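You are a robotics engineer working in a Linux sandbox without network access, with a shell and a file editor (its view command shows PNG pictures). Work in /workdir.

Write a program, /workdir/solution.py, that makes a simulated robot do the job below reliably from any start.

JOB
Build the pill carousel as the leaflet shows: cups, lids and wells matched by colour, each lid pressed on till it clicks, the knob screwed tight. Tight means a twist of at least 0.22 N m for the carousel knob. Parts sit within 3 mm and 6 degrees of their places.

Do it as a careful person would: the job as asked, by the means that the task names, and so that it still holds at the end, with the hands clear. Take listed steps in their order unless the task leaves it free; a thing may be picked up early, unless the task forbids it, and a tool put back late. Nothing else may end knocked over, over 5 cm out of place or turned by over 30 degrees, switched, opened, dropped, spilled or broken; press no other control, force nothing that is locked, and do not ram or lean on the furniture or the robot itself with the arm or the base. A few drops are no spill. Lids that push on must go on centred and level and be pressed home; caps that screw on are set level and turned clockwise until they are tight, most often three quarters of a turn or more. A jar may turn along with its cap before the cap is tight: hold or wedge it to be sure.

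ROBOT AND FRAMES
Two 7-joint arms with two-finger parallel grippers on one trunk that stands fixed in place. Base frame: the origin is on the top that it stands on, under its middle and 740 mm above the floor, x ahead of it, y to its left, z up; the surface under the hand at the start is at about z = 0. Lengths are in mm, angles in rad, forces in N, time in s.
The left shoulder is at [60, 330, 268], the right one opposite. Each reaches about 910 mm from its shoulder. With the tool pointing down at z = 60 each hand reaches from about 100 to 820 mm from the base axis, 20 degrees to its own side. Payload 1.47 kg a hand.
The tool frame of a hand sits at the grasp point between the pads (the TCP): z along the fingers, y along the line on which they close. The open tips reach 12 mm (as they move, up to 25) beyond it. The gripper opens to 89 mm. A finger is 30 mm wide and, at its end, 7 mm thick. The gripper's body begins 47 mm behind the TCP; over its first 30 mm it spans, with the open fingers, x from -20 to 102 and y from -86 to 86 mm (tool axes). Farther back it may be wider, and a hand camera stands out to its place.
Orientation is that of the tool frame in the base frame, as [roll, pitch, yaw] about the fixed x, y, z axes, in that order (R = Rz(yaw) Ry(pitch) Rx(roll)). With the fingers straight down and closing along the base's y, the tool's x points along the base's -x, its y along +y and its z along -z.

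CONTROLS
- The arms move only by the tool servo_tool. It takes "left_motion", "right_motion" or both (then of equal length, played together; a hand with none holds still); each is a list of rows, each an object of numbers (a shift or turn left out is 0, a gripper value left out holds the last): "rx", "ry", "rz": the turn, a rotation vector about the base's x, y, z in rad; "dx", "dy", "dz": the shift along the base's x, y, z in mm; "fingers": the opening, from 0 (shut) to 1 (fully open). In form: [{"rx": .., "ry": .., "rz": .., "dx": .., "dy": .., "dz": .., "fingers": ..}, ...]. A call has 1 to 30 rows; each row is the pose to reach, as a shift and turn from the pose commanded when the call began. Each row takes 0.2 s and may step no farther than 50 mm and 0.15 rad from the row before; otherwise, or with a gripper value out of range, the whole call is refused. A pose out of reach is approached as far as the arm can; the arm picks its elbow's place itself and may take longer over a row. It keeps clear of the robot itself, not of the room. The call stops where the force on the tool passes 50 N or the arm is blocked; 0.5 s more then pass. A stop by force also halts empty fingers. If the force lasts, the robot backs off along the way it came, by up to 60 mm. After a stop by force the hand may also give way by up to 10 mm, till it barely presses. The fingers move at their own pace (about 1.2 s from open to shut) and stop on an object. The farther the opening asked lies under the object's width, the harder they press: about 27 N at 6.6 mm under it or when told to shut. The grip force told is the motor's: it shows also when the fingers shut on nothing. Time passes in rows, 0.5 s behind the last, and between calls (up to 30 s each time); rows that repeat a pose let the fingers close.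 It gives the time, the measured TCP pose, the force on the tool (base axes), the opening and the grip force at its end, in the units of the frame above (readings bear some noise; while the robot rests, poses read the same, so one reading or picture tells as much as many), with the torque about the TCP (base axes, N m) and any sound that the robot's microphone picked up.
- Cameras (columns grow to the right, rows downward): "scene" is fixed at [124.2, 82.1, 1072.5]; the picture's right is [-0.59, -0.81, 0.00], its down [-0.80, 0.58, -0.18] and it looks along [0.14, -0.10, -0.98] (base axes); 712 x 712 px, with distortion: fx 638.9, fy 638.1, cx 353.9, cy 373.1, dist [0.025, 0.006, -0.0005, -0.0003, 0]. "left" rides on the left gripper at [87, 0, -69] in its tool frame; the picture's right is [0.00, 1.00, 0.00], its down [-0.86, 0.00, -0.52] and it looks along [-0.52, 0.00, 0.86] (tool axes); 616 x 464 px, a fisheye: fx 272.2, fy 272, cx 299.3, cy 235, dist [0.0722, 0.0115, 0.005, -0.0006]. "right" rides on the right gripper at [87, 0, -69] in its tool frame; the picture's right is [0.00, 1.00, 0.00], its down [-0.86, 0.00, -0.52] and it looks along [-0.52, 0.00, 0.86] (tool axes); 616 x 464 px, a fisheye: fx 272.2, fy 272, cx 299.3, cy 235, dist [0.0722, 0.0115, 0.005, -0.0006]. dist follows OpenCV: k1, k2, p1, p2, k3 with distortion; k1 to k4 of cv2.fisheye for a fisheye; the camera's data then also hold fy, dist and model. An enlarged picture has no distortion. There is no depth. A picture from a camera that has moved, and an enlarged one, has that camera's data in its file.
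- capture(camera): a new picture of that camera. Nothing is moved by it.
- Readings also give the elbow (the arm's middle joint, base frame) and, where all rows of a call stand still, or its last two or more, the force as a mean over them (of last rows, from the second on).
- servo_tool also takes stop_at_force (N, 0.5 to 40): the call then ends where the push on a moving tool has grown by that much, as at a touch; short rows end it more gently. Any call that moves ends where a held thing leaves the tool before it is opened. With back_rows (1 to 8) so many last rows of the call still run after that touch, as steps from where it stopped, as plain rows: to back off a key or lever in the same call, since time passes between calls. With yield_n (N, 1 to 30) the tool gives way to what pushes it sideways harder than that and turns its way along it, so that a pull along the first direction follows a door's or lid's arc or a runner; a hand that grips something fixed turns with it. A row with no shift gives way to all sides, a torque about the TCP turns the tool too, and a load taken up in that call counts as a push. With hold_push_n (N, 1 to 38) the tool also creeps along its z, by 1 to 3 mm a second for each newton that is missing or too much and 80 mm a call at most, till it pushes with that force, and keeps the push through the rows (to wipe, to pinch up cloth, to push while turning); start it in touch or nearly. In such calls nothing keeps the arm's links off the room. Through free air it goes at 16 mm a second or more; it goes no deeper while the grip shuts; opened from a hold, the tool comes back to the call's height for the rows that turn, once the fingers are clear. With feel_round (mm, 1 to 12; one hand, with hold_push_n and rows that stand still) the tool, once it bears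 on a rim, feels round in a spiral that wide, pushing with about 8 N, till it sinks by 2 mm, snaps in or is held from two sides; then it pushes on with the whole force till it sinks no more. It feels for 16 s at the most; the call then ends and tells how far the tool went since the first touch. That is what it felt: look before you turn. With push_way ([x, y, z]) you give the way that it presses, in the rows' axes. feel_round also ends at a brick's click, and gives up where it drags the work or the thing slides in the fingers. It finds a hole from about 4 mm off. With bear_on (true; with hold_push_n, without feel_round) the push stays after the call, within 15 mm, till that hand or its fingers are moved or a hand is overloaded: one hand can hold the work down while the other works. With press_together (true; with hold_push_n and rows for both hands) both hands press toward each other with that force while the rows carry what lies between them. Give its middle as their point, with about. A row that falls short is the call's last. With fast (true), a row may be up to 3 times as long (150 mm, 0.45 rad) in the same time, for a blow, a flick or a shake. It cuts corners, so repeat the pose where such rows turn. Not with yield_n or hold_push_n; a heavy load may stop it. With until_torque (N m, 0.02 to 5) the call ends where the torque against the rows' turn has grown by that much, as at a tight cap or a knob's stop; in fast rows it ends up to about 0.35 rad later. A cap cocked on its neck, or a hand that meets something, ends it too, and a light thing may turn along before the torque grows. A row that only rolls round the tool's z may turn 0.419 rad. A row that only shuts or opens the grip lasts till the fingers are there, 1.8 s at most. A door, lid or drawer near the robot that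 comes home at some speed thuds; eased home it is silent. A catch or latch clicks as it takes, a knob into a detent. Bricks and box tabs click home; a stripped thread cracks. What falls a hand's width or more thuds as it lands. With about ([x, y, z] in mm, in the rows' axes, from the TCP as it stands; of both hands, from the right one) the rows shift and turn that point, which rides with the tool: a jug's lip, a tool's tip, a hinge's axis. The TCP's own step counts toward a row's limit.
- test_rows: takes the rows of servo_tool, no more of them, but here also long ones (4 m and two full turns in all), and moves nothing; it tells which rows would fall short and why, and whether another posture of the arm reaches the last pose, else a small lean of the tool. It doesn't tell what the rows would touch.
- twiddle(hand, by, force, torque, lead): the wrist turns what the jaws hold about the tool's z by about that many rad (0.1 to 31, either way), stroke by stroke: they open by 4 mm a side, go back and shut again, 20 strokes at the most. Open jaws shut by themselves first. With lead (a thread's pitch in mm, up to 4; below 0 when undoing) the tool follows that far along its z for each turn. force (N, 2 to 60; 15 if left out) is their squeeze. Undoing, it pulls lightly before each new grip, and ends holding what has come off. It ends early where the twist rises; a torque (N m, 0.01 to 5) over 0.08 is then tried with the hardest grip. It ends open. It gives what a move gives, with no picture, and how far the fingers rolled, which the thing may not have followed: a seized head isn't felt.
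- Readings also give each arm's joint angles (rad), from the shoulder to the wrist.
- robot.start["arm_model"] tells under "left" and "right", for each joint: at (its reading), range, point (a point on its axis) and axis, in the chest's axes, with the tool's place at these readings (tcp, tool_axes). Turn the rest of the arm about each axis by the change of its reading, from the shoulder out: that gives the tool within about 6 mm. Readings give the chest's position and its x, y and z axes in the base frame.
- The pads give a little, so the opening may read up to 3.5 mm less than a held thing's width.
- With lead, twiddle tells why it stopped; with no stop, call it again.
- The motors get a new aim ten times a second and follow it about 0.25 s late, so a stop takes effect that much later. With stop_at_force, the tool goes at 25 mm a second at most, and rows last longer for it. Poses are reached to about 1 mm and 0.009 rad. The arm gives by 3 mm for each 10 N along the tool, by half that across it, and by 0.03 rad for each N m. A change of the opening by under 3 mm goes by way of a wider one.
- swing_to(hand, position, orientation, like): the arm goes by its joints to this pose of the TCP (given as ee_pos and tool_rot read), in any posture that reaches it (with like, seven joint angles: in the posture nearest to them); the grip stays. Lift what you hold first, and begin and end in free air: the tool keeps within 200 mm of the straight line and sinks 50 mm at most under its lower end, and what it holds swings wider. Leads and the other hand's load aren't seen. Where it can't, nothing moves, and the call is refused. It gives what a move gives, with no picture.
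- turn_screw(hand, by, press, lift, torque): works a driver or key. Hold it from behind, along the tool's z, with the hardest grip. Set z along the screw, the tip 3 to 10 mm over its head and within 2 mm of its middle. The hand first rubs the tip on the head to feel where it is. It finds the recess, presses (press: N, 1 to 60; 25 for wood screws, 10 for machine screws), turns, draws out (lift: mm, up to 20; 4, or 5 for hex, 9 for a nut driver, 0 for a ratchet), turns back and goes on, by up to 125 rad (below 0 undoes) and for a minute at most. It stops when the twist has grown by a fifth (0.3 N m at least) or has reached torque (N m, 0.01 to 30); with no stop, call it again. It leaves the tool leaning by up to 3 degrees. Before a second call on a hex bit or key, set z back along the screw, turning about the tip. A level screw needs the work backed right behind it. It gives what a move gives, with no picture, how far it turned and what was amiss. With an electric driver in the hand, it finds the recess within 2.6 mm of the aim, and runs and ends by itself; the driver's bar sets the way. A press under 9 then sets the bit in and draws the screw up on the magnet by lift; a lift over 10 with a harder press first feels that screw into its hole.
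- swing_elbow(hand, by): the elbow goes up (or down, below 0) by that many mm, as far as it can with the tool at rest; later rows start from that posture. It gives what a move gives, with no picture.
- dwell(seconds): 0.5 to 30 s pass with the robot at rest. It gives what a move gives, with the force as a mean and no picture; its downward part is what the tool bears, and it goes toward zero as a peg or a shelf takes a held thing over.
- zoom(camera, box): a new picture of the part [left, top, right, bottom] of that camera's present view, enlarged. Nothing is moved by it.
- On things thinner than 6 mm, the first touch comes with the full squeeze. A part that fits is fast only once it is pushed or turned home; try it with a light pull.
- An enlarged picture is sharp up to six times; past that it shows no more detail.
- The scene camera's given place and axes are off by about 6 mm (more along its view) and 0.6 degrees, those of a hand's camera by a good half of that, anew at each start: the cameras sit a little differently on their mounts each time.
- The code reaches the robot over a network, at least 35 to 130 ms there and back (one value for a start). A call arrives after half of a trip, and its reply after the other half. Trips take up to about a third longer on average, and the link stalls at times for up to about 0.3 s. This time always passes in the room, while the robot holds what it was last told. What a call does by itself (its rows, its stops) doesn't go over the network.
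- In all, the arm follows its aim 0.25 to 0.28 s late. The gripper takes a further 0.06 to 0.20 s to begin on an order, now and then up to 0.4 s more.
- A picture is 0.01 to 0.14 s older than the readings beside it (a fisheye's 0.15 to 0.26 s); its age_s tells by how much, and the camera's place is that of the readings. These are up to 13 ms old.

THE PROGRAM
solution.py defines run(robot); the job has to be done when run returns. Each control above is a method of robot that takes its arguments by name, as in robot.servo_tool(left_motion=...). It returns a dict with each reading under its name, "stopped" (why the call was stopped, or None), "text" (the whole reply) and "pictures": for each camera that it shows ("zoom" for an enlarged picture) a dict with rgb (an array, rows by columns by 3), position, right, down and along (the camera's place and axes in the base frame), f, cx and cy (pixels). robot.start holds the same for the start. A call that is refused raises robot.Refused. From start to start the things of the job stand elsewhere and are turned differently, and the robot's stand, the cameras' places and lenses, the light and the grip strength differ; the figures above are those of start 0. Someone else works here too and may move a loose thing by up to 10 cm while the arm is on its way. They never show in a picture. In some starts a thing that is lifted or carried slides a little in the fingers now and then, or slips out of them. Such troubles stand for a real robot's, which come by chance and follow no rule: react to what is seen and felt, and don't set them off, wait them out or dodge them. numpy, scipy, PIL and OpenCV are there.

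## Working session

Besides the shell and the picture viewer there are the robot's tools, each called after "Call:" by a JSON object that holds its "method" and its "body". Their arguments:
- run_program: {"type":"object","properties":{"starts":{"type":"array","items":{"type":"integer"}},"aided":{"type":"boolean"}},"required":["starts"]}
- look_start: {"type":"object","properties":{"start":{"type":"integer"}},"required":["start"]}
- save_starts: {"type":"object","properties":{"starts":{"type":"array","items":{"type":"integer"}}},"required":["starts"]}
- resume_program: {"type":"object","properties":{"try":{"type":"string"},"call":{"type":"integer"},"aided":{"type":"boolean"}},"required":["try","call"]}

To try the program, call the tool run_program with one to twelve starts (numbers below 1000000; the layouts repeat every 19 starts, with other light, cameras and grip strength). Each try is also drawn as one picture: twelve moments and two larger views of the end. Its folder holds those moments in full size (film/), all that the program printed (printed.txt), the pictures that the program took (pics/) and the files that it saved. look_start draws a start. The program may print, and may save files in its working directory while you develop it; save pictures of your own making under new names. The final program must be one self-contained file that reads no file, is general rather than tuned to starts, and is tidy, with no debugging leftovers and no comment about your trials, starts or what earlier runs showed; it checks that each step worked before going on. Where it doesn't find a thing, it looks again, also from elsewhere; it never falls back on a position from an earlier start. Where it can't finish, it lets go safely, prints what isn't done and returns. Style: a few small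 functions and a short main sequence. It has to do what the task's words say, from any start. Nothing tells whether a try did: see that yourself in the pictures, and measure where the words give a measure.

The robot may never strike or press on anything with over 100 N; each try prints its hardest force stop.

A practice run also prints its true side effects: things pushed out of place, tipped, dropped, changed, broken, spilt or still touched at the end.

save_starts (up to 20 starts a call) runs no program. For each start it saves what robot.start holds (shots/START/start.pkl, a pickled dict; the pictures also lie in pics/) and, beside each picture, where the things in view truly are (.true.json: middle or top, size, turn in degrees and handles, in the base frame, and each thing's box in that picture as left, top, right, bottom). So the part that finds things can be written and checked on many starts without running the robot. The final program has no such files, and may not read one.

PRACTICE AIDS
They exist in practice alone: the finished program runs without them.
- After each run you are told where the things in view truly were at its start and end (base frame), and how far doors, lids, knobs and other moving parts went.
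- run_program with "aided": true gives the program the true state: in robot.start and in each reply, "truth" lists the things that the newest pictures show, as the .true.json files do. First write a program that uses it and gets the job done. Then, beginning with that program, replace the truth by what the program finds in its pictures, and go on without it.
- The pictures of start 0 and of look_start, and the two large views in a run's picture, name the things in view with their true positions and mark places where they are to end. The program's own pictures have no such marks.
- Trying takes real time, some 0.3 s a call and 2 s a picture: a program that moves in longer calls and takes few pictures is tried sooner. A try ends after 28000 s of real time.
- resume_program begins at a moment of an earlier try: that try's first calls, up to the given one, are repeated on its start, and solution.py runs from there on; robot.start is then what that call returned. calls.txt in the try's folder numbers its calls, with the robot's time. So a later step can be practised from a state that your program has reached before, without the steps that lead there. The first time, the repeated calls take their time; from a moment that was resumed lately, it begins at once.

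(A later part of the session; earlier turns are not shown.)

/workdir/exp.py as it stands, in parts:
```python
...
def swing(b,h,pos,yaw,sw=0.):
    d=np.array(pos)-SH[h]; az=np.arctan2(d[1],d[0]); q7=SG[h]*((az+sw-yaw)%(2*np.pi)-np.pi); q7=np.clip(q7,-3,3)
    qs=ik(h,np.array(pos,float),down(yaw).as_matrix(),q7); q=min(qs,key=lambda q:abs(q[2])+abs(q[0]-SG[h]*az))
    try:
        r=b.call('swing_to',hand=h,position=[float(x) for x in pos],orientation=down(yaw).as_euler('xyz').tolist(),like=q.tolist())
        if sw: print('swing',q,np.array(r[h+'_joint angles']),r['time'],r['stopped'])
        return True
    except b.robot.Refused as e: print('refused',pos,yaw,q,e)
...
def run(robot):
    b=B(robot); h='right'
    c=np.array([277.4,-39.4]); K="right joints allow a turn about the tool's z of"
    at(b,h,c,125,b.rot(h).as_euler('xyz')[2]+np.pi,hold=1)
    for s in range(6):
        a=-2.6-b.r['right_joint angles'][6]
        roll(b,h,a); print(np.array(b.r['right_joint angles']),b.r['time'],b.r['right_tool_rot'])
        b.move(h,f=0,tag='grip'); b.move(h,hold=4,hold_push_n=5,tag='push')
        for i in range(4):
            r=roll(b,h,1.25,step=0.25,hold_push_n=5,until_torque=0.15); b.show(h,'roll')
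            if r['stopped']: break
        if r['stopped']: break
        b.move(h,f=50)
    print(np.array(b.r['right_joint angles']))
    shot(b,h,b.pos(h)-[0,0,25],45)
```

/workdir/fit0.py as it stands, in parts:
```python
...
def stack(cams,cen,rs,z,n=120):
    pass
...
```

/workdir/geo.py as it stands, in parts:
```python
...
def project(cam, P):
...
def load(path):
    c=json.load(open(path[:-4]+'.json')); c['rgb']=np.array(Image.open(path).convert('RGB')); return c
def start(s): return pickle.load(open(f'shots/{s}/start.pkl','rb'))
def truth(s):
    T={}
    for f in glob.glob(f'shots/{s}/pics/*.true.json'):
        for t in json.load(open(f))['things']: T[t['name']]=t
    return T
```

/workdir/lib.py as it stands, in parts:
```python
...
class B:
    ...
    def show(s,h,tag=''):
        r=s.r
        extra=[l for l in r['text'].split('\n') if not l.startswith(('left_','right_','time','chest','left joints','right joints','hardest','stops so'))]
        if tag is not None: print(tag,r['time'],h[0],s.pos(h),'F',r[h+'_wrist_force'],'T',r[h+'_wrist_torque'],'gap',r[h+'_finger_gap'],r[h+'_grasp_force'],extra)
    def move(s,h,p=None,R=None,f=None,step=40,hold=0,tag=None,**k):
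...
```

```bash
cd /workdir && cat > t_grip.py <<'E'
from geo import *
S=pickle.load(open('runs/004_start10/shots10.pkl','rb'))
def hand_spheres(gap):
    half=gap/2; tip=np.sqrt(55**2-(half-9)**2)-30
    out=[(x,s*(half+y),tip-back,r) for s in(-1,1) for x in(-9.5,0,9.5) for y,back,r in((3.5,5,5.5),(6,17,7.5),(8,30,9))]
    out+=[(0,s*y,z,r) for s in(-1,1) for y,z,r in((half+14,tip-47,15),(half/2+34,-46,17),(36,-78,32),(12,-78,36))]
    out+=[(0,0,-120,42),(-35,0,-120,32),(87,0,-70,24),(60,0,-105,18)]
    return np.array(out)
G=[s for s in S if s[0]=='gripz']
ims=[]
for s in G:
    p,R,c=s[2],s[3],s[4]
    R=R.as_matrix() if hasattr(R,'as_matrix') else np.array(R)
    im=np.clip(c['rgb']*1.3,0,255).astype(np.uint8).copy()
    for g in (89,):
      for x,y,z,r in hand_spheres(g if len(ims)<9 else 0):
        P=np.array(p)+R@[x,y,z]; u=project(c,P); d=(P-c['position'])@c['along']
        cv2.circle(im,(int(u[0]),int(u[1])),int(c['f']*r/d),(255,0,0),1)
    ims.append(im)
print([i.shape for i in ims])
Image.fromarray(np.vstack([np.hstack(ims[:3]),np.hstack(ims[3:6])])).save('v/a.png')
E
python t_grip.py
```

```text
[(712, 712, 3), (712, 712, 3), (712, 712, 3), (712, 712, 3), (712, 712, 3), (712, 712, 3), (712, 712, 3)]
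```

View /workdir/v/a.png

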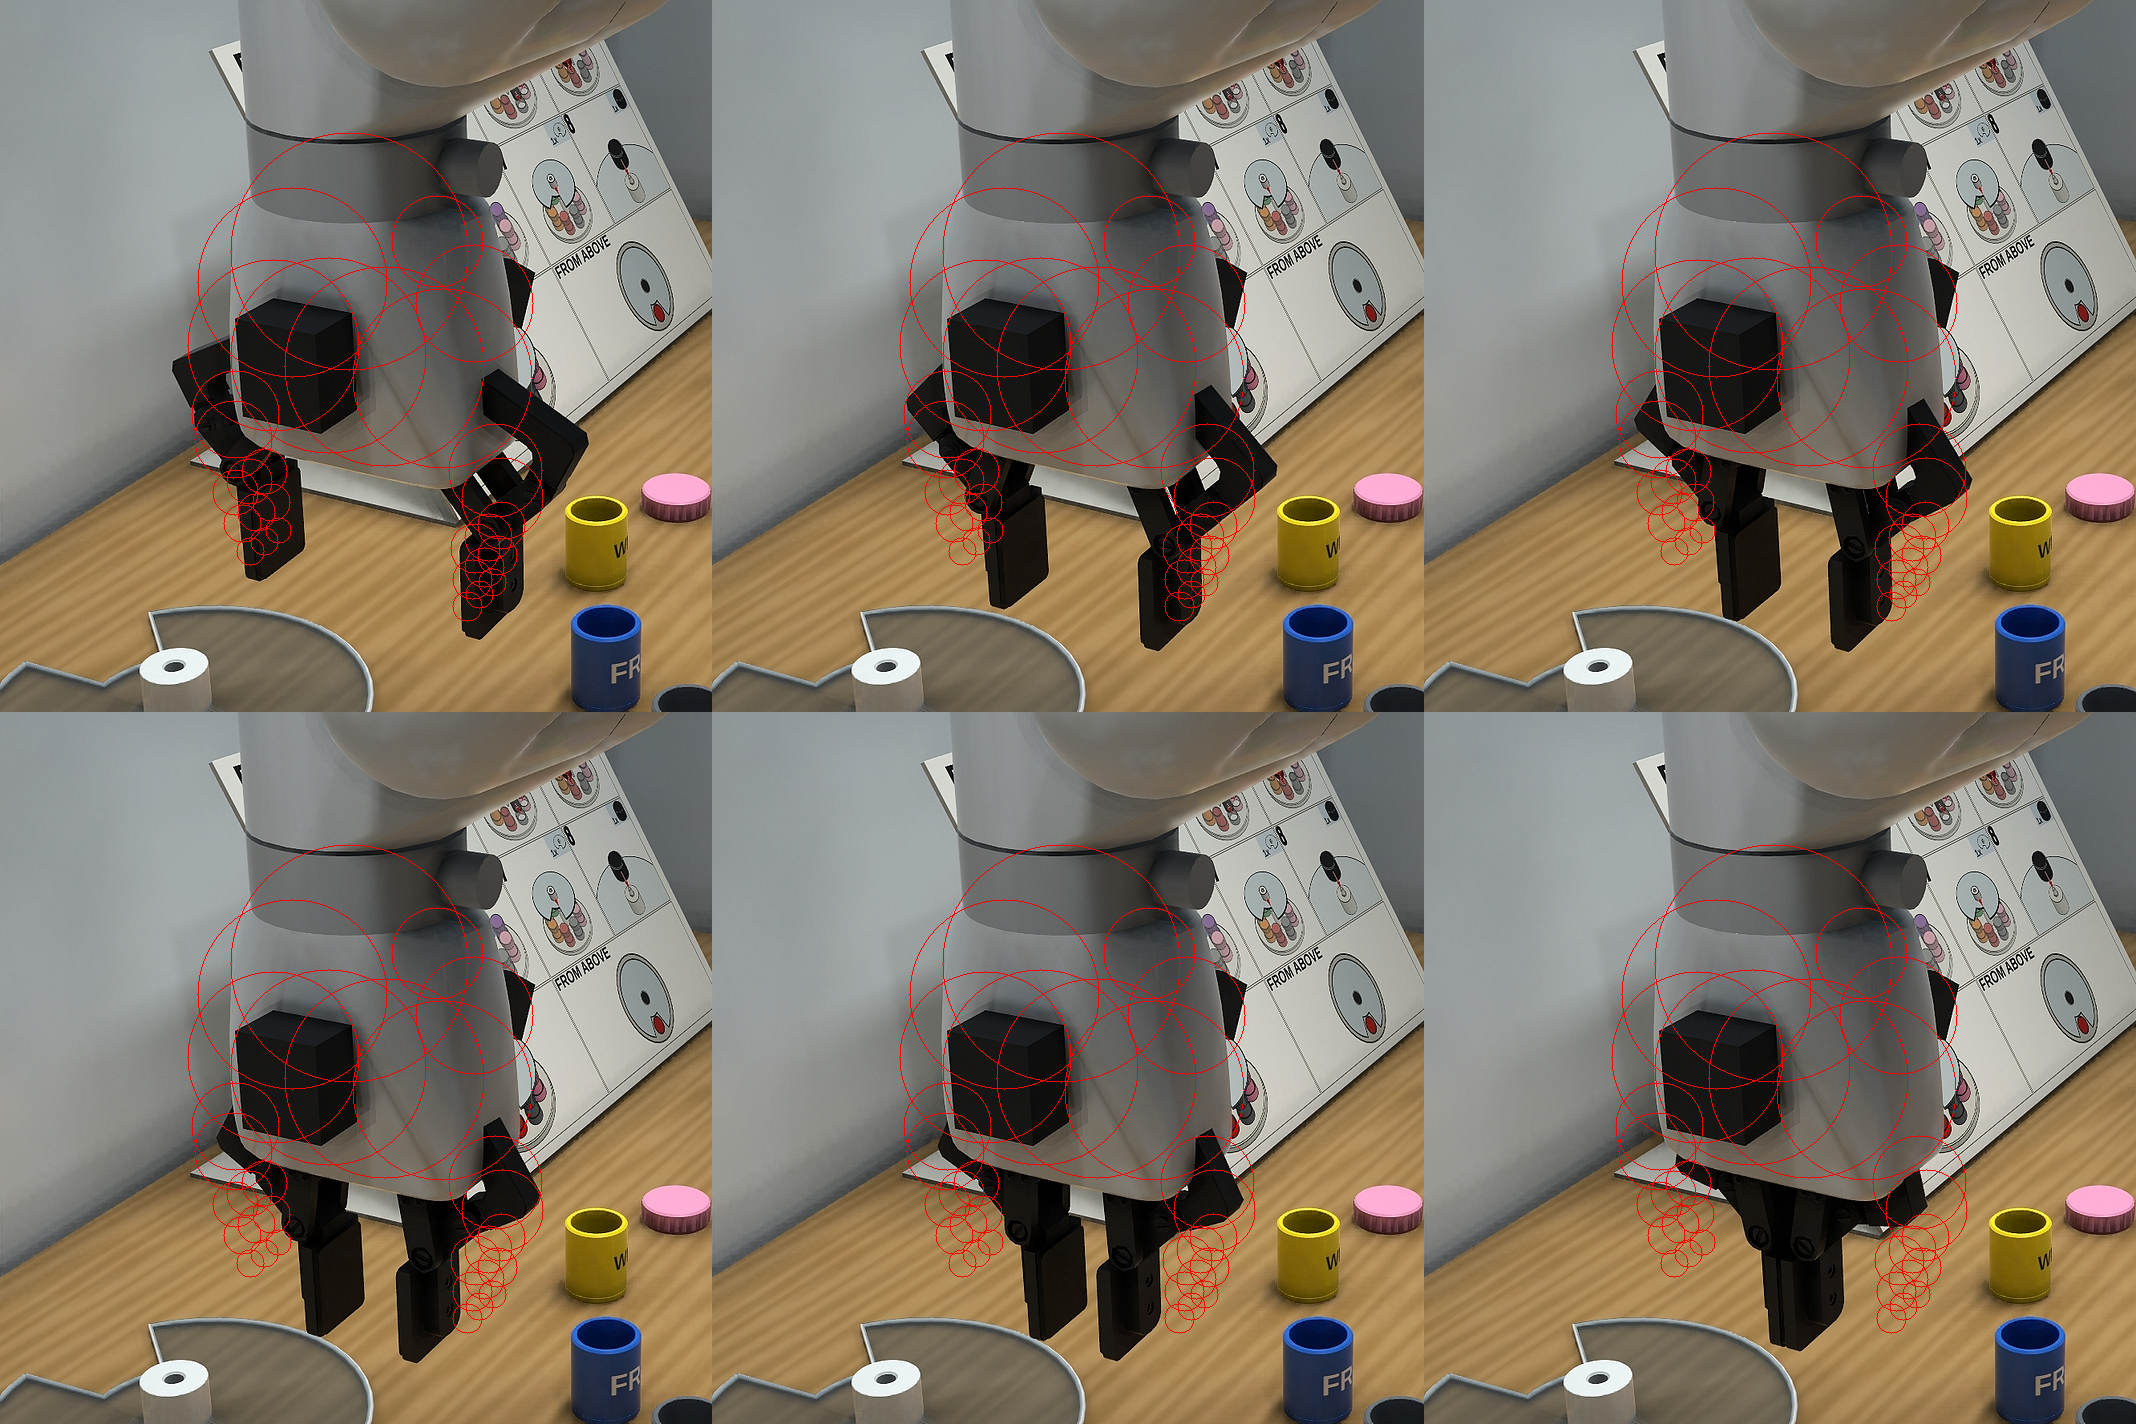

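```bash
mkdir -p /workdir/src && cd /workdir/src && cat > a_head.py <<'E'
"""Builds the pill carousel with two arms and their hand cameras. Lengths in mm, angles in rad."""
from dataclasses import dataclass, replace
from itertools import product

import cv2
import numpy as np
from scipy.ndimage import map_coordinates, maximum_filter
from scipy.optimize import least_squares, linear_sum_assignment
from scipy.spatial.transform import Rotation
import pickle, time  #DBG
np.set_printoptions(precision=2, suppress=True, linewidth=200)  #DBG

UP = np.array([0.0, 0.0, 1.0])


class Trouble(Exception):
    """A step did not work."""


def turn_z(angle):
    c, s = np.cos(angle), np.sin(angle)
    return np.array([[c, -s, 0], [s, c, 0], [0, 0, 1]])


def turn_y(angle):
    c, s = np.cos(angle), np.sin(angle)
    return np.array([[c, 0, s], [0, 1, 0], [-s, 0, c]])


def wrap(angle):
    return (angle + np.pi) % (2 * np.pi) - np.pi


def heading(angle):
    return np.stack([np.cos(angle), np.sin(angle), np.zeros_like(angle)], -1)


def bearing(vector):
    return np.arctan2(vector[1], vector[0])


def pointing_down(yaw, tilt=0.0):
    """The tool's axes with the fingers down; it looks along yaw, and a positive tilt lifts the camera."""
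    return turn_z(yaw) @ turn_y(np.pi + tilt)


E
cat > b_kin.py <<'E'
# ---------------------------------------------------------------- the shape of an arm

UPPER_ARM, FOREARM, WRIST = np.array([[52.5, 0, 293], [-77.5, 0, 342.5], [-76, 0, 246.8]])
TUCKED = (300, 230)   # reach and height of a hand that is drawn in
FINGER_TIP = 24.2     # how far the nearly shut tips reach beyond the TCP
LINKS = [             # the right arm as capsules: joint frame, two ends, radius
    (0, (0, 0, -200), (0, 0, -60), 55), (0, (0, -15, 0), (0, 90, 0), 52),
    (1, (0, 85, 50), (0, 70, 100), 52), (1, (0, 30, 130), (0, 0, 200), 50),
    (2, (-30, 10, -50), (0, 25, 0), 52), (3, (0, -30, 0), (0, -85, 0), 52),
    (3, (-40, -80, 20), (-77, -60, 70), 52), (3, (-77, -25, 110), (-77, 0, 190), 48),
    (4, (0, -30, -110), (0, -68, 0), 42), (5, (0, -20, 0), (0, 25, 0), 46),
    (5, (-76, 0, -20), (-76, 0, 95), 46)]


def joint_frames(hand, q):
    """Axes and origin of each joint's frame; the last is the tool's."""
    side = hand.side
    r1 = turn_z(side * q[0])
    r2 = r1 @ turn_y(q[1])
    r3 = r2 @ turn_z(side * q[2])
    r4 = r3 @ turn_y(q[3])
    r5 = r4 @ turn_z(side * q[4])
    r6 = r5 @ turn_y(q[5])
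    elbow = hand.shoulder + r3 @ UPPER_ARM
    wrist = elbow + r4 @ FOREARM
    return [(r1, hand.shoulder), (r2, hand.shoulder), (r3, elbow), (r4, elbow), (r5, wrist), (r6, wrist),
            (r6 @ turn_z(side * q[6] + np.pi), wrist + r6 @ WRIST)]


def posture(hand, position, axes, swivel=0.0):
    """Elbow-up joint angles for a tool pose, the wrist swivelled out of the arm's plane; None if out of reach."""
    side, azimuth = hand.side, bearing(position - hand.shoulder)
    roll = wrap(swivel - bearing(axes.T @ heading(azimuth)))
    r6 = axes @ turn_z(np.pi - roll)
    to_wrist = position - r6 @ WRIST - hand.shoulder
    upper, fore = np.linalg.norm(UPPER_ARM), np.linalg.norm(FOREARM)
    bend = (to_wrist @ to_wrist - upper ** 2 - fore ** 2) / (2 * upper * fore)
    if abs(bend) > 1:
        return None
    q4 = np.arccos(bend) + np.arctan2(*UPPER_ARM[::2]) - np.arctan2(*FOREARM[::2])
    v, w = turn_y(-q4) @ UPPER_ARM + FOREARM, r6.T @ to_wrist
    if abs(w[1]) > abs(v[0]):
        return None
    q5 = np.arcsin(-w[1] / v[0])
    q6 = wrap(np.arctan2(v[0] * np.cos(q5), v[2]) - np.arctan2(w[0], w[2]))
    m = r6 @ turn_y(-q6) @ turn_z(-q5) @ turn_y(-q4)
    k = 1 if m[:, 2] @ heading(azimuth) > 0 else -1
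    q = np.array([side * bearing(k * m[:, 2]), k * np.arccos(m[2, 2]), side * np.arctan2(k * m[2, 1], -k * m[2, 0]),
                  q4, side * q5, q6, side * roll])
    return q if (q > hand.limits[:, 0] + 0.06).all() and (q < hand.limits[:, 1] - 0.06).all() else None


def arm_balls(hand, q):
    """The arm as rows of x, y, z, radius, from the shoulder out."""
    frames = joint_frames(hand, q)
    return np.vstack([np.c_[np.linspace(a, b, 3) * (1, hand.side, 1) @ frames[k][0].T + frames[k][1], [radius] * 3]
                      for k, a, b, radius in LINKS])


def gripper_balls(position, axes, gap):
    """The gripper with its camera as rows of x, y, z, radius."""
    half = gap / 2
    tip = np.sqrt(55 ** 2 - (half - 9) ** 2) - 30
    finger = [(x, half + out, tip - back, radius) for x in (-9.5, 0, 9.5)
              for out, back, radius in ((3.5, 5.5, 5.5), (6, 17, 7.5), (8, 30, 9))]
    finger += [(0, half + 13, tip - 48, 15), (0, half / 2 + 46, -62 + (45 - half) / 3, 15), (0, 30, -80, 35)]
    balls = np.array(finger + [(x, -y, z, radius) for x, y, z, radius in finger]
                     + [(0, 0, -125, 46), (-42, 0, -98, 26), (87, 0, -71, 25), (58, 0, -100, 20)])
    return np.c_[balls[:, :3] @ axes.T + position, balls[:, 3]]


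def ball_distance(these, those):
    between = np.linalg.norm(these[:, None, :3] - those[:, :3], axis=-1)
    return (between - these[:, 3:] - those[:, 3]).min()


E
cd /workdir && python - <<'E'
import numpy as np, types
exec(open('src/a_head.py').read()+open('src/b_kin.py').read())
import kin, geo
st=geo.start(0)
for name,side in (('right',1),('left',-1)):
    h=types.SimpleNamespace(side=side,shoulder=np.array([60,-330.*side,268]),limits=np.array(st['arm_model'][name]['range']))
    print(h.limits.T)
    rng=np.random.default_rng(0); n=0; worst=0
    for i in range(2000):
        p=np.array([rng.uniform(100,600),rng.uniform(-500,500),rng.uniform(20,250)]); R=pointing_down(rng.uniform(-3.1,3.1),rng.uniform(-.5,.5))
        q=posture(h,p,R,rng.uniform(-.7,.7))
        if q is None: continue
        n+=1; F=kin.frames(name,q)[-1]; G=joint_frames(h,q)[-1]; worst=max(worst,abs(F[1]-p).max(),abs(F[0]-R).max(),abs(G[0]-R).max())
    print(n,worst, posture(h,np.array([360,-330*side,230.]),pointing_down(np.pi)))
print(pointing_down(0,0.3)@[87,0,-69], pointing_down(0,0)@[87,0,-69])
E
```

```text
[[-3.05 -2.02 -3.05 -0.05 -3.05 -1.66 -3.05]
 [ 3.05  2.06  3.05  3.16  3.05  3.11  3.05]]
1362 1.4779288903810084e-12 [ 0.   -0.6  -0.    2.57  0.    1.17  0.  ]
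[[-3.05 -2.02 -3.05 -0.05 -3.05 -1.66 -3.05]
 [ 3.05  2.06  3.05  3.16  3.05  3.11  3.05]]
1327 1.0857093002414331e-11 [-0.   -0.6   0.    2.57 -0.    1.17 -0.  ]
[-62.72   0.    91.63] [-87.   0.  69.]
```

```bash
cd /workdir/src && cat > c_view.py <<'E'
# ---------------------------------------------------------------- pictures

def tint(rgb):
    """Colour without brightness: the log ratios red/green and green/blue."""
    return -np.diff(np.log(rgb + 4), axis=-1)


def grid(low, high, step):
    """Points on the table between two corners, x along the rows."""
    x, y = np.mgrid[low[0]:high[0]:step, low[1]:high[1]:step]
    return np.stack([x, y, 0 * x], -1).astype(float)


def to_pixels(lens, rays):
    """Where rays, given in the camera's axes, fall in its picture."""
    radial = np.hypot(rays[..., 0], rays[..., 1]) + 1e-9
    if lens.get('model') == 'fisheye':
        angle = np.minimum(np.arctan2(radial, rays[..., 2]), 1.5)
        scale = angle * np.polyval([*lens['dist'][::-1], 1], angle ** 2) / radial
    else:
        scale = 1 / np.maximum(rays[..., 2], 1)
    return rays[..., :2] * scale[..., None] * (lens['f'], lens.get('fy', lens['f'])) + (lens['cx'], lens['cy'])


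class View:
    """A hand camera's picture, placed by the tool's pose and the camera's mount."""

    def __init__(self, hand, picture):
        self.hand, self.lens = hand, picture
        self.tcp, self.axes, self.gap = hand.position, hand.axes, hand.gap
        self.rgb = cv2.GaussianBlur(picture['rgb'].astype(np.float32), (0, 0), 0.8)

    @property
    def eye(self):
        return self.tcp + self.axes @ self.hand.mount[:3]

    def pixels(self, points):
        camera = self.axes @ Rotation.from_rotvec(self.hand.mount[3:]).as_matrix()
        return to_pixels(self.lens, (points - self.eye) @ camera)

    def sample(self, points, image=None):
        """The picture (or an image of its size) at a 2D array of points in the room; 0 outside of it."""
        return cv2.remap(self.rgb if image is None else image, self.pixels(points).astype(np.float32), None,
                         cv2.INTER_LINEAR)

    def unhidden(self):
        """1 where the picture shows the room, 0 on the gripper and outside of the lens's circle."""
        mask = (self.rgb.max(-1) > 8).astype(np.uint8)
        for *centre, radius in gripper_balls(self.tcp, self.axes, self.gap)[:-2]:
            if (centre - self.tcp) @ self.axes[:, 2] > -90:
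                size = self.lens['f'] * (radius + 3) / np.linalg.norm(centre - self.eye)
                cv2.circle(mask, self.pixels(np.array(centre)).astype(int).tolist(), int(size), 0, -1)
        return cv2.erode(mask, np.ones((5, 5)), borderValue=0)

    def table(self):
        """1 where the picture shows bare table."""
        bare = (np.abs(tint(self.rgb) - self.hand.table_tint) < (0.09, 0.22)).all(-1)
        return cv2.morphologyEx(bare * self.unhidden(), cv2.MORPH_OPEN, np.ones((3, 3)))


def ring_evidence(views, points, radius, height):
    """For each point of a grid, how well the views show the edge of a level circle over it (up to 1)."""
    step = points[1, 0, 0] - points[0, 0, 0]
    offsets = np.arange(-(radius // step) - 2, radius // step + 3) * step
    spoke = offsets[:, None] + 1j * offsets
    ring = np.exp(-((abs(spoke) - radius) / step) ** 2)
    kernel = ring / ring.sum() * np.exp(2j * np.angle(spoke))
    total, weights = 0, 0.5
    for view in views:
        colour = view.sample(points + height * UP)
        layers = np.dstack([2 * tint(colour), np.log(colour.mean(-1) + 4)])
        slope = np.gradient(layers, axis=0) + 1j * np.gradient(layers, axis=1)
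        edge = (slope ** 2).sum(-1) / ((abs(slope) ** 2).sum(-1) + 0.07 ** 2)
        score = cv2.filter2D(edge.real, -1, kernel.real) + cv2.filter2D(edge.imag, -1, kernel.imag)
        seen = cv2.filter2D(view.sample(points + height * UP, view.unhidden()) * 1.0, -1, abs(kernel))
        weight = (seen > 0.6) * (400 / np.linalg.norm(points - view.eye, axis=-1).clip(350)) ** 3
        total, weights = total + weight * score, weights + weight
    return total / weights


def peaks(evidence, points, least):
    """The points where the evidence has a peak, best first."""
    top = (evidence == maximum_filter(evidence, 9)) & (evidence > least)
    return points[top][np.argsort(-evidence[top])]


E
cat > e_room.py <<'E'
# ---------------------------------------------------------------- the room

FIXTURES = [(60, 330, 63, 14), (60, -330, 63, 14), (-10, 330, 35, 70), (-10, -330, 35, 70),   # the arms' feet
            (0, 0, 58, 30), (10, 0, 45, 115), (55, 0, 40, 115), (-20, 0, 45, 1000), (-80, 0, 45, 1000)]   # the mast


class Room:
    """What a hand may not hit: the walls round the table, and upright cylinders (x, y, radius, top) on it."""
    STEP, LEVELS = 8, np.arange(0, 140, 20)

    def __init__(self, views):
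        self.points = grid((-160, -1000), (1000, 1000), self.STEP)
        self.free = np.zeros((len(self.LEVELS), *self.points.shape[:2]), bool)
        self.parts, self.clutter = [], None
        self.carve(views)
        _, labels, sizes, _ = cv2.connectedComponentsWithStats(self.free[0].astype(np.uint8))
        table = self.points[labels == 1 + sizes[1:, cv2.CC_STAT_AREA].argmax()]
        self.back, self.right = table[:, 0].max(), table[:, 1].min()

    def carve(self, views):
        """Frees the space through which these views see bare table."""
        for view in views:
            table = view.table()
            self.free |= [view.sample(self.points + level * UP, table) > 0 for level in self.LEVELS]

    def list_clutter(self):
        """Turns what stands on the table, apart from the parts and the robot, into cylinders."""
        x, y = self.points[..., 0], self.points[..., 1]
        top = np.cumprod(~self.free, axis=0).sum(0) * 20.0 * (x < self.back - 16) * (y > self.right + 16)
        for px, py, radius, height in [c for part in self.parts for c in part.cylinders()] + FIXTURES:
            top[(np.hypot(x - px, y - py) < radius + min(height, 60) + 10) & (top < height + 30)] = 0
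        top[np.hypot(x - 60, abs(y) - 330) < 100] = 0
        wide = cv2.morphologyEx(((top > 0) & (x > 400) & (y < 400)).astype(np.uint8), cv2.MORPH_OPEN, np.ones((7, 37)))
        top[wide > 0] = np.minimum(np.cumsum(wide, 0) * self.STEP * 2.3, 310)[wide > 0]   # the leaflet leans back
        thinned = (top > 0) & (top == cv2.dilate(top, np.ones((1, 2))))
        thinned[1::2], thinned[:, 1::2] = False, False
        top = cv2.dilate(top, np.ones((2, 2)))
        keep = (top > 0)[::2, ::2]
        self.clutter = np.c_[self.points[::2, ::2][keep][:, :2] - self.STEP / 2, np.full(keep.sum(), 8), top[::2, ::2][keep]]

    def clearance(self, balls, without=None):
        """The least distance from these balls to the walls and to the things on the table."""
        things = np.vstack([self.clutter, FIXTURES, *(part.cylinders() for part in self.parts if part is not without)])
        things = things[((things[:, :2] + things[:, 2:3] > balls[:, :2].min(0) - 80)
                         & (things[:, :2] - things[:, 2:3] < balls[:, :2].max(0) + 80)).all(1)]
        beside = np.linalg.norm(balls[:, None, :2] - things[:, :2], axis=-1) - things[:, 2]
        above = balls[:, 2:3] - things[:, 3]
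        apart = np.hypot(beside.clip(0), above.clip(0)) + np.maximum(beside, above).clip(None, 0)
        walls = np.minimum(self.back - balls[:, 0], balls[:, 1] - self.right) - 10
        return (np.minimum(apart.min(1, initial=np.inf), walls) - balls[:, 3]).min()


E
python - <<'E'
import re
s=open('e_room.py').read()
s=s.replace("""        thinned = (top > 0) & (top == cv2.dilate(top, np.ones((1, 2))))
        thinned[1::2], thinned[:, 1::2] = False, False
        top = cv2.dilate(top, np.ones((2, 2)))
        keep = (top > 0)[::2, ::2]
        self.clutter = np.c_[self.points[::2, ::2][keep][:, :2] - self.STEP / 2, np.full(keep.sum(), 8), top[::2, ::2][keep]]
""","""        cells = np.dstack([x - self.STEP / 2, y - self.STEP / 2, 0 * x + self.STEP, cv2.dilate(top, np.ones((2, 2)))])
        self.clutter = cells[::2, ::2][cells[::2, ::2, 3] > 0]
""")
open('e_room.py','w').write(s)
E
cat > f_hand.py <<'E'
# ---------------------------------------------------------------- moving

HOVER = 175   # height of the TCP on its way: what it carries clears the post and the clutter
ROOMY = 12    # more clearance than this is of no further use


class Hand:
    """One arm with its gripper and camera."""

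    def __init__(self, job, name):
        self.job, self.name, self.side = job, name, 1 if name == 'right' else -1
        self.shoulder = np.array([60.0, -330 * self.side, 268])
        self.limits = np.array(job.robot.start['arm_model'][name]['range'])
        self.lens = lens = job.robot.start['pictures'][name]
        camera = self.axes.T @ np.c_[lens['right'], lens['down'], lens['along']]
        self.mount = np.r_[(lens['position'] - self.position) @ self.axes, Rotation.from_matrix(camera).as_rotvec()]
        self.first_view = View(self, lens)
        work_area = grid((150, -450), (500, 300), 10)
        seen = self.first_view.sample(work_area, self.first_view.unhidden()) > 0
        self.table_tint = np.median(tint(self.first_view.sample(work_area)[seen]), axis=0)
        self.load, self.parked = np.zeros((0, 4)), False

    def reading(self, what):
        return np.array(self.job.reply[f'{self.name}_{what}'], float)

    position = property(lambda self: self.reading('ee_pos'))
    axes = property(lambda self: Rotation.from_euler('xyz', self.reading('tool_rot')).as_matrix())
    joints = property(lambda self: self.reading('joint angles'))
    gap = property(lambda self: float(self.reading('finger_gap')))
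    other = property(lambda self: next(hand for hand in self.job.hands if hand is not self))

    def balls(self, q, gap=None):
        """The arm and the gripper with its load, in a posture."""
        axes, position = joint_frames(self, q)[-1]
        load = np.c_[self.load[:, :3] @ axes.T + position, self.load[:, 3]]
        return arm_balls(self, q), np.vstack([gripper_balls(position, axes, self.gap if gap is None else gap), load])

    def clearance(self, q, gap=None, without=None):
        """How far the arm in this posture keeps from the room, from itself and from the other arm."""
        arm, gripper = self.balls(q, gap)
        outer = np.vstack([arm[6:] + (0, 0, 0, 10), gripper])
        return min(self.job.room.clearance(outer, without), ROOMY,
                   ball_distance(np.vstack([arm[-6:], gripper]), np.vstack([arm[:12], [*self.shoulder[:2], 20, 52]])))

    def way_clearance(self, postures, without=None):
        other_arm = np.vstack(self.other.balls(self.other.joints))
        steps = [q for a, b in zip(postures, postures[1:]) for q in np.linspace(a, b, 2 + int(abs(b - a).max() / 0.1))]
        return min(min(self.clearance(q, without=without), ball_distance(np.vstack(self.balls(q)), other_arm) - 15)
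                   for q in steps)

    def tucked(self, q):
        """The posture with the hand drawn in toward the shoulder, at the bearing and roll of this one."""
        way = heading(bearing(joint_frames(self, q)[-1][1] - self.shoulder))
        position = self.shoulder * (1, 1, 0) + TUCKED[0] * way + TUCKED[1] * UP
        return np.r_[posture(self, position, pointing_down(bearing(-way)))[:6], q[6]]

    def travel(self, goal, without=None):
        """Swings to a posture, directly if that way is clear, else with the hand drawn in."""
        start = self.joints
        enough = min(self.way_clearance([start, start], without), self.way_clearance([goal, goal], without), 6) - 1
        ways = [goal], [self.tucked(start), goal], [self.tucked(goal), goal], [self.tucked(start), self.tucked(goal), goal]
        way = next((way for way in ways if self.way_clearance([start, *way], without) > enough), None)
        if way is None:
            raise Trouble(f'the {self.name} arm has no clear way')
        self.parked = False
        for q in way:
            axes, position = joint_frames(self, q)[-1]
            self.job.call('swing_to', hand=self.name, position=position.tolist(), like=q.tolist(),
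                          orientation=Rotation.from_matrix(axes).as_euler('xyz').tolist())
            if abs(self.joints - q).max() > 0.1 or len(way) > 1: print('  swing', self.name, q, self.joints, len(way), self.job.reply['stopped'])  #DBG
            if np.linalg.norm(self.position - position) > 10:
                raise Trouble(f'the {self.name} arm stopped on its way')

    def park(self):
        """Draws the hand in and turns the arm as far to its own side as the walls allow."""
        for outward in np.arange(1.2, -0.5, -0.1):
            way = heading(-self.side * outward)
            q = posture(self, self.shoulder * (1, 1, 0) + TUCKED[0] * way + TUCKED[1] * UP, pointing_down(bearing(-way)))
            if not self.parked and self.job.room.clearance(np.vstack(self.balls(q))[6:]) > 35:
                self.travel(q)
                self.parked = True

    def look(self, centre=None, radius=None):
        """A whole picture, or an enlarged one of a ball of this radius."""
        self.job.settle()
        if centre is None:
            return View(self, self.job.robot.capture(camera=self.name)['pictures'][self.name])
        wide = View(self, self.lens)
        middle, half = wide.pixels(centre), 1.1 * self.lens['f'] * radius / np.linalg.norm(centre - wide.eye)
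        size = self.lens['rgb'].shape[1::-1]
        box = np.r_[np.clip(middle - half, 0, np.subtract(size, 60)), np.clip(middle + half, 60, size)]
        return View(self, self.job.robot.zoom(camera=self.name, box=box.astype(int).tolist())['pictures']['zoom'])


E
cat > g_job.py <<'E'
class Job:
    """The robot, its latest readings and what it knows of the table."""

    def __init__(self, robot):
        self.robot, self.reply, self.settled = robot, robot.start, True
        self.hands = [Hand(self, 'left'), Hand(self, 'right')]
        self.views = [hand.first_view for hand in self.hands]
        self.room = Room(self.views)
        self.room.list_clutter()

    def call(self, control, **arguments):
        try:
            self.reply, self.settled = getattr(self.robot, control)(**arguments), control == 'dwell'
        except self.robot.Refused as refusal:
            raise Trouble(f'{control} was refused: {refusal}') from None
        return self.reply

    def settle(self):
        if not self.settled:
            self.call('dwell', seconds=0.5)


E
cd /workdir && cat > off.py <<'E'
# offline helpers
import glob, types, pickle, numpy as np, geo
from PIL import Image
SRC=''.join(open(f).read() for f in sorted(glob.glob('/workdir/src/[a-y]_*.py')))
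exec(compile(SRC,'all','exec'))
class FakeRobot:
    class Refused(Exception): pass
    def __init__(s,st): s.start=st
E
cat > t_room.py <<'E'
from off import *
import time
for s in range(19):
    t=time.time(); job=Job(FakeRobot(geo.start(s))); T=geo.truth(s); b=np.array(T['carousel base']['centre'])
    pts=grid((100,-500),(650,400),3); ev=ring_evidence(job.views,pts,106,14); p=peaks(ev,pts,0.05)
    print(s,job.room.back,job.room.right,job.room.right-b[1],len(job.room.clutter),p[0]-b*(1,1,0),ev.max().round(2),[ev[(pts==q).all(-1)][0].round(2) for q in p[1:2]],[round(h.way_clearance([h.joints]*2),1) for h in job.hands],round(time.time()-t,2))
E
python t_room.py
```

```text
0 784.0 -632.0 -561.0 3073 [-2.  0.  0.] 0.65 [np.float64(0.16)] [12, 12] 0.18
1 792.0 -536.0 -550.0 2739 [-2. -1.  0.] 0.66 [np.float64(0.15)] [12, np.float64(-1.5)] 0.17
2 792.0 -584.0 -564.0 2835 [ 3. -3.  0.] 0.49 [np.float64(0.13)] [12, np.float64(-5.4)] 0.17
3 784.0 -640.0 -577.0 3186 [ 1. -2.  0.] 0.59 [np.float64(0.14)] [12, 12] 0.18
4 792.0 -528.0 -564.0 3044 [1. 1. 0.] 0.71 [np.float64(0.16)] [12, 12] 0.18
5 744.0 -632.0 -549.0 3404 [0. 0. 0.] 0.64 [np.float64(0.18)] [12, 12] 0.18
6 784.0 -536.0 -567.0 2846 [-3.  0.  0.] 0.61 [np.float64(0.17)] [12, np.float64(-9.8)] 0.18
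7 688.0 -592.0 -572.0 3054 [ 0. -3.  0.] 0.39 [np.float64(0.2)] [12, np.float64(-8.6)] 0.18
8 784.0 -680.0 -568.0 3603 [-1. -4.  0.] 0.54 [np.float64(0.16)] [12, 12] 0.18
9 792.0 -728.0 -550.0 3475 [2. 2. 0.] 0.59 [np.float64(0.15)] [12, 12] 0.2
10 744.0 -576.0 -539.0 2962 [0. 2. 0.] 0.6 [np.float64(0.17)] [12, np.float64(9.7)] 0.2
11 792.0 -528.0 -562.0 2761 [1. 0. 0.] 0.6 [np.float64(0.17)] [12, np.float64(-17.7)] 0.2
12 792.0 -728.0 -550.0 3930 [-1. -4.  0.] 0.47 [np.float64(0.15)] [12, 12] 0.18
13 792.0 -632.0 -554.0 3202 [1. 1. 0.] 0.65 [np.float64(0.16)] [12, np.float64(-11.9)] 0.17
14 792.0 -536.0 -557.0 2852 [ 3. -2.  0.] 0.48 [np.float64(0.16)] [12, np.float64(9.2)] 0.17
15 784.0 -536.0 -563.0 2791 [-1.  1.  0.] 0.63 [np.float64(0.15)] [12, np.float64(-19.3)] 0.17
16 744.0 -584.0 -554.0 3335 [ 2. -2.  0.] 0.56 [np.float64(0.19)] [12, np.float64(-21.3)] 0.17
17 792.0 -840.0 -582.0 3499 [ 4. -2.  0.] 0.54 [np.float64(0.13)] [12, 12] 0.17
18 792.0 -640.0 -568.0 3337 [ 1. -5.  0.] 0.59 [np.float64(0.14)] [12, np.float64(-15.8)] 0.17
```

```bash
cd /workdir && cat > src/z_exp.py <<'E'
def visit(hand, position, yaw):
    q = posture(hand, position, pointing_down(yaw))
    if q is None or hand.clearance(q) < 6:
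        print('skip', hand.name, position, yaw); return False
    try: hand.travel(q)
    except Trouble as e:
        print('trouble', e, position); return False
    return True

def dump(v,tag): return dict(tag=tag,hand=v.hand.name,tcp=v.tcp,axes=v.axes,gap=v.gap,lens=v.lens)
def run(robot):
    t0=time.time()
    job=Job(robot); out=[]
    pts=grid((100,-500),(650,400),3); base=peaks(ring_evidence(job.views,pts,106,14),pts,0.05)[0]
    job.hands[1].park()
    for hand in job.hands:
        foot=hand.shoulder*(1,1,0)
        for outward,reach,look in ((0.7,320,np.pi),(0,470,1.6),(-0.1,320,np.pi),(-1.0,330,np.pi)):
            az=-hand.side*outward
            if visit(hand,foot+reach*heading(az)+230*UP,az-hand.side*look):
                v=hand.look(); out.append(dump(v,'survey')); job.room.carve([v]); job.room.list_clutter()
        az=bearing(base-foot)
        for turn,side,z in ((0,50,250),(1.6,-50,175),(-1.0,-50,175),(-2.4,50,220)):
            yaw=az+np.pi+turn
            if visit(hand,base+side*heading(yaw+np.pi/2)+z*UP,yaw):
                out.append(dump(hand.look(base+14*UP,115),'calib'))
                if z>200: out.append(dump(hand.look(),'survey'))
        hand.park()
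    print(job.reply['time'],time.time()-t0)
    pickle.dump(dict(start=robot.start,views=out),open('views.pkl','wb'))
E
cat > build.sh <<'E'
cat /workdir/src/[a-z]_*.py > /workdir/solution.py
E
sh build.sh
```

```text
(no output)
```

Call:
{"method": "run_program", "body": {"starts": [11,7]}}

```text
start 11: the program crashed; ended at 0 s after 0 calls; force stops 0; side effects: none; picture: runs/011_start11/film.png
truly, at the start (base frame, mm): carousel base middle [351.0, 34.0, 50.0], turned -92.0 degrees; red pill cup middle [237.0, 373.0, 21.0], turned 60.0 degrees; orange pill cup middle [330.0, 321.0, 21.0], turned -114.0 degrees; yellow pill cup middle [202.0, 117.0, 21.0], turned -60.0 degrees; green pill cup middle [384.0, 228.0, 21.0], turned -127.0 degrees; blue pill cup middle [410.0, 290.0, 21.0], turned 76.0 degrees; purple pill cup middle [191.0, 235.0, 21.0], turned 37.0 degrees; pink pill cup middle [393.0, 366.0, 21.0], turned 87.0 degrees; grey pill cup middle [285.0, 197.0, 21.0], turned 134.0 degrees; spacer sleeve middle [519.0, 60.0, 26.0], turned 109.0 degrees; carousel cover middle [560.0, 301.0, 13.0], turned -100.0 degrees; red cup lid middle [352.0, -127.0, 7.0], turned 114.0 degrees; orange cup lid middle [336.0, -306.0, 7.0], turned -99.0 degrees; yellow cup lid middle [519.0, -173.0, 7.0], turned 89.0 degrees; green cup lid middle [192.0, -19.0, 7.0], turned -117.0 degrees; blue cup lid middle [256.0, -268.0, 7.0], turned -124.0 degrees
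truly, at the end (base frame, mm): carousel base middle [351.0, 34.0, 50.0], turned -92.0 degrees; red pill cup middle [237.0, 373.0, 21.0], turned 60.0 degrees; orange pill cup middle [330.0, 321.0, 21.0], turned -114.0 degrees; yellow pill cup middle [202.0, 117.0, 21.0], turned -60.0 degrees; green pill cup middle [384.0, 228.0, 21.0], turned -127.0 degrees; blue pill cup middle [410.0, 290.0, 21.0], turned 76.0 degrees; purple pill cup middle [191.0, 235.0, 21.0], turned 37.0 degrees; pink pill cup middle [393.0, 366.0, 21.0], turned 87.0 degrees; grey pill cup middle [285.0, 197.0, 21.0], turned 134.0 degrees; spacer sleeve middle [519.0, 60.0, 26.0], turned 109.0 degrees; carousel cover middle [560.0, 301.0, 13.0], turned -100.0 degrees; red cup lid middle [352.0, -127.0, 7.0], turned 114.0 degrees; orange cup lid middle [336.0, -306.0, 7.0], turned -99.0 degrees; yellow cup lid middle [519.0, -173.0, 7.0], turned 89.0 degrees; green cup lid middle [192.0, -19.0, 7.0], turned -117.0 degrees; blue cup lid middle [256.0, -268.0, 7.0], turned -124.0 degrees
Traceback (most recent call last):
  File "solution.py", line 388, in run
    job.hands[1].park()
    ~~~~~~~~~~~~~~~~~^^
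  File "solution.py", line 337, in park
    self.travel(q)
    ~~~~~~~~~~~^^^
  File "solution.py", line 321, in travel
    raise Trouble(f'the {self.name} arm has no clear way')
<run_path>.Trouble: the right arm has no clear way

start 7: the program ran to its end; ended at 64 s after 50 calls; force stops 0; side effects: none; picture: runs/011_start7/film.png
truly, at the start (base frame, mm): carousel base middle [250.0, -20.0, 50.0], turned -90.0 degrees; red pill cup middle [-9.0, 216.0, 21.0], turned 0.0 degrees; orange pill cup middle [301.0, 130.0, 21.0], turned -105.0 degrees; yellow pill cup middle [241.0, 132.0, 21.0], turned -4.0 degrees; green pill cup middle [307.0, 292.0, 21.0], turned 145.0 degrees; blue pill cup middle [238.0, 216.0, 21.0], turned 26.0 degrees; purple pill cup middle [60.0, 107.0, 21.0], turned 150.0 degrees; pink pill cup middle [206.0, 293.0, 21.0], turned -78.0 degrees; grey pill cup middle [168.0, 185.0, 21.0], turned -43.0 degrees; spacer sleeve middle [414.0, -102.0, 26.0], turned -14.0 degrees; carousel cover middle [455.0, 205.0, 13.0], turned -84.0 degrees; red cup lid middle [180.0, -173.0, 7.0], turned -33.0 degrees; orange cup lid middle [205.0, -405.0, 7.0], turned -14.0 degrees; yellow cup lid middle [361.0, -290.0, 7.0], turned -64.0 degrees; green cup lid middle [152.0, -280.0, 7.0], turned -103.0 degrees; blue cup lid middle [134.0, -431.0, 7.0], turned -139.0 degrees
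truly, at the end (base frame, mm): carousel base middle [250.0, -20.0, 50.0], turned -90.0 degrees; red pill cup middle [-9.0, 216.0, 21.0], turned 0.0 degrees; orange pill cup middle [301.0, 130.0, 21.0], turned -105.0 degrees; yellow pill cup middle [241.0, 132.0, 21.0], turned -4.0 degrees; green pill cup middle [307.0, 292.0, 21.0], turned 145.0 degrees; blue pill cup middle [238.0, 216.0, 21.0], turned 26.0 degrees; purple pill cup middle [60.0, 107.0, 21.0], turned 150.0 degrees; pink pill cup middle [206.0, 293.0, 21.0], turned -78.0 degrees; grey pill cup middle [168.0, 185.0, 21.0], turned -43.0 degrees; spacer sleeve middle [414.0, -102.0, 26.0], turned -14.0 degrees; carousel cover middle [455.0, 205.0, 13.0], turned -84.0 degrees; red cup lid middle [180.0, -173.0, 7.0], turned -33.0 degrees; orange cup lid middle [205.0, -405.0, 7.0], turned -14.0 degrees; yellow cup lid middle [361.0, -290.0, 7.0], turned -64.0 degrees; green cup lid middle [152.0, -280.0, 7.0], turned -103.0 degrees; blue cup lid middle [134.0, -431.0, 7.0], turned -139.0 degrees
  swing right [ 0.32 -0.6  -0.    2.57 -0.    1.17 -2.42] [ 0.34 -0.59 -0.02  2.57 -0.01  1.17 -2.42] 2 None
  swing right [-0.4  -0.6  -0.    2.57 -0.    1.17  0.  ] [-0.39 -0.6  -0.01  2.57  0.    1.17  0.  ] 2 None
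  swing left [ 0.    0.   -0.    2.03  0.    1.11 -1.54] [-0.14  0.    0.15  2.03 -0.01  1.11 -1.54] 1 None
  swing left [ 1.02 -0.02  0.    2.23  0.    0.94 -1.06] [ 1.13 -0.02 -0.12  2.22  0.    0.94 -1.06] 1 None
skip right [ 304.75 -536.15  230.  ] -3.8415926535897933
skip right [ 530. -330.  230.] -1.6
63.5 39.526570558547974
```

```bash
cd /workdir && cat > t_room.py <<'E'
from off import *
for s in range(19):
    job=Job(FakeRobot(geo.start(s))); h=job.hands[1]
    a=h.joints; b=h.tucked(a)
    f=lambda q:int(min((np.vstack(h.balls(q))[6:,1]-np.vstack(h.balls(q))[6:,3]))-job.room.right)
    print(s,a,b[:2],[f(q) for q in np.linspace(a,b,6)])
    for out in (0.3,0.2,0.1,0,-0.1,-0.3):
        way=heading(-out); q=posture(h,h.shoulder*(1,1,0)+300*way+230*UP,pointing_down(bearing(-way)))
        if s in (11,16): print('   ',out,[f(q) for q in np.linspace(a,q,8)])
E
python t_room.py
```

```text
0 [ 1.1  -0.61 -0.43  2.14 -0.24  1.56 -2.4 ] [ 0.47 -0.6 ] [64, 71, 80, 91, 104, 119]
1 [ 1.08 -0.4  -0.41  2.11 -0.16  1.41 -2.41] [ 0.58 -0.6 ] [18, 13, 9, 9, 11, 16]
2 [ 1.11 -0.62 -0.43  2.09 -0.25  1.62 -2.4 ] [ 0.45 -0.6 ] [14, 21, 30, 42, 56, 72]
3 [ 1.33 -0.67 -0.76  2.16 -0.44  1.51 -2.43] [ 0.27 -0.6 ] [42, 49, 64, 86, 113, 143]
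4 [ 0.77 -0.25 -0.11  2.12 -0.03  1.26 -2.46] [ 0.65 -0.6 ] [60, 47, 35, 24, 14, 4]
5 [-1.1  -0.27  0.77  1.96  0.19  1.38  2.76] [-0.22 -0.6 ] [125, 129, 133, 137, 143, 144]
6 [ 1.   -0.45 -0.35  2.05 -0.15  1.52 -2.45] [ 0.54 -0.6 ] [10, 7, 7, 8, 12, 18]
7 [ 1.38 -0.59 -0.79  2.11 -0.41  1.48 -2.42] [ 0.32 -0.6 ] [11, 13, 23, 40, 63, 90]
8 [-1.   -0.64  0.64  2.22  0.36  1.47  2.63] [-0.14 -0.6 ] [220, 217, 215, 216, 212, 210]
9 [-0.93 -0.54  0.4   2.19  0.2   1.46  2.53] [-0.4 -0.6] [185, 185, 185, 188, 193, 200]
10 [ 1.05 -0.52 -0.41  2.2  -0.2   1.42 -2.42] [ 0.52 -0.6 ] [29, 31, 35, 41, 49, 59]
11 [ 1.04 -0.44 -0.38  2.13 -0.16  1.43 -2.43] [ 0.56 -0.6 ] [2, 0, -1, 0, 3, 9]
    0.3 [2, -1, 1, 10, 25, 46, 46, 24]
    0.2 [2, -1, 0, 8, 21, 38, 61, 44]
    0.1 [2, -1, 0, 6, 16, 31, 50, 65]
    0 [2, 0, 0, 4, 12, 25, 41, 60]
    -0.1 [2, 0, 0, 2, 9, 19, 32, 49]
    -0.3 [2, 0, -1, 0, 3, 10, 18, 28]
12 [-1.11 -0.4   0.52  2.1   0.2   1.4   2.48] [-0.48 -0.6 ] [140, 145, 151, 158, 166, 177]
13 [ 1.59 -0.83 -0.99  2.18 -0.66  1.52 -2.31] [ 0.23 -0.6 ] [8, 9, 27, 57, 96, 139]
14 [ 0.91 -0.38 -0.28  2.17 -0.1   1.34 -2.46] [ 0.58 -0.6 ] [29, 23, 19, 16, 15, 16]
15 [ 1.01 -0.48 -0.36  2.11 -0.17  1.49 -2.44] [ 0.53 -0.6 ] [0, 0, 2, 6, 11, 19]
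16 [ 1.11 -0.62 -0.66  2.25 -0.37  1.41 -2.53] [ 0.25 -0.6 ] [-1, 8, 23, 42, 64, 89]
    0.3 [-1, 6, 21, 41, 66, 95, 93, 80]
    0.2 [-1, 6, 20, 38, 60, 86, 112, 100]
    0.1 [-1, 6, 18, 35, 55, 78, 103, 121]
    0 [-1, 6, 17, 32, 50, 70, 93, 116]
    -0.1 [-1, 5, 16, 29, 45, 63, 83, 105]
    -0.3 [-1, 5, 14, 25, 37, 52, 67, 84]
17 [-1.5  -0.27 -0.05  2.08 -0.01  1.33  1.6 ] [-1.55 -0.6 ] [26, 46, 66, 86, 106, 126]
18 [ 1.21 -0.88 -0.68  2.25 -0.51  1.64 -2.44] [ 0.13 -0.6 ] [4, 23, 52, 86, 122, 157]
```

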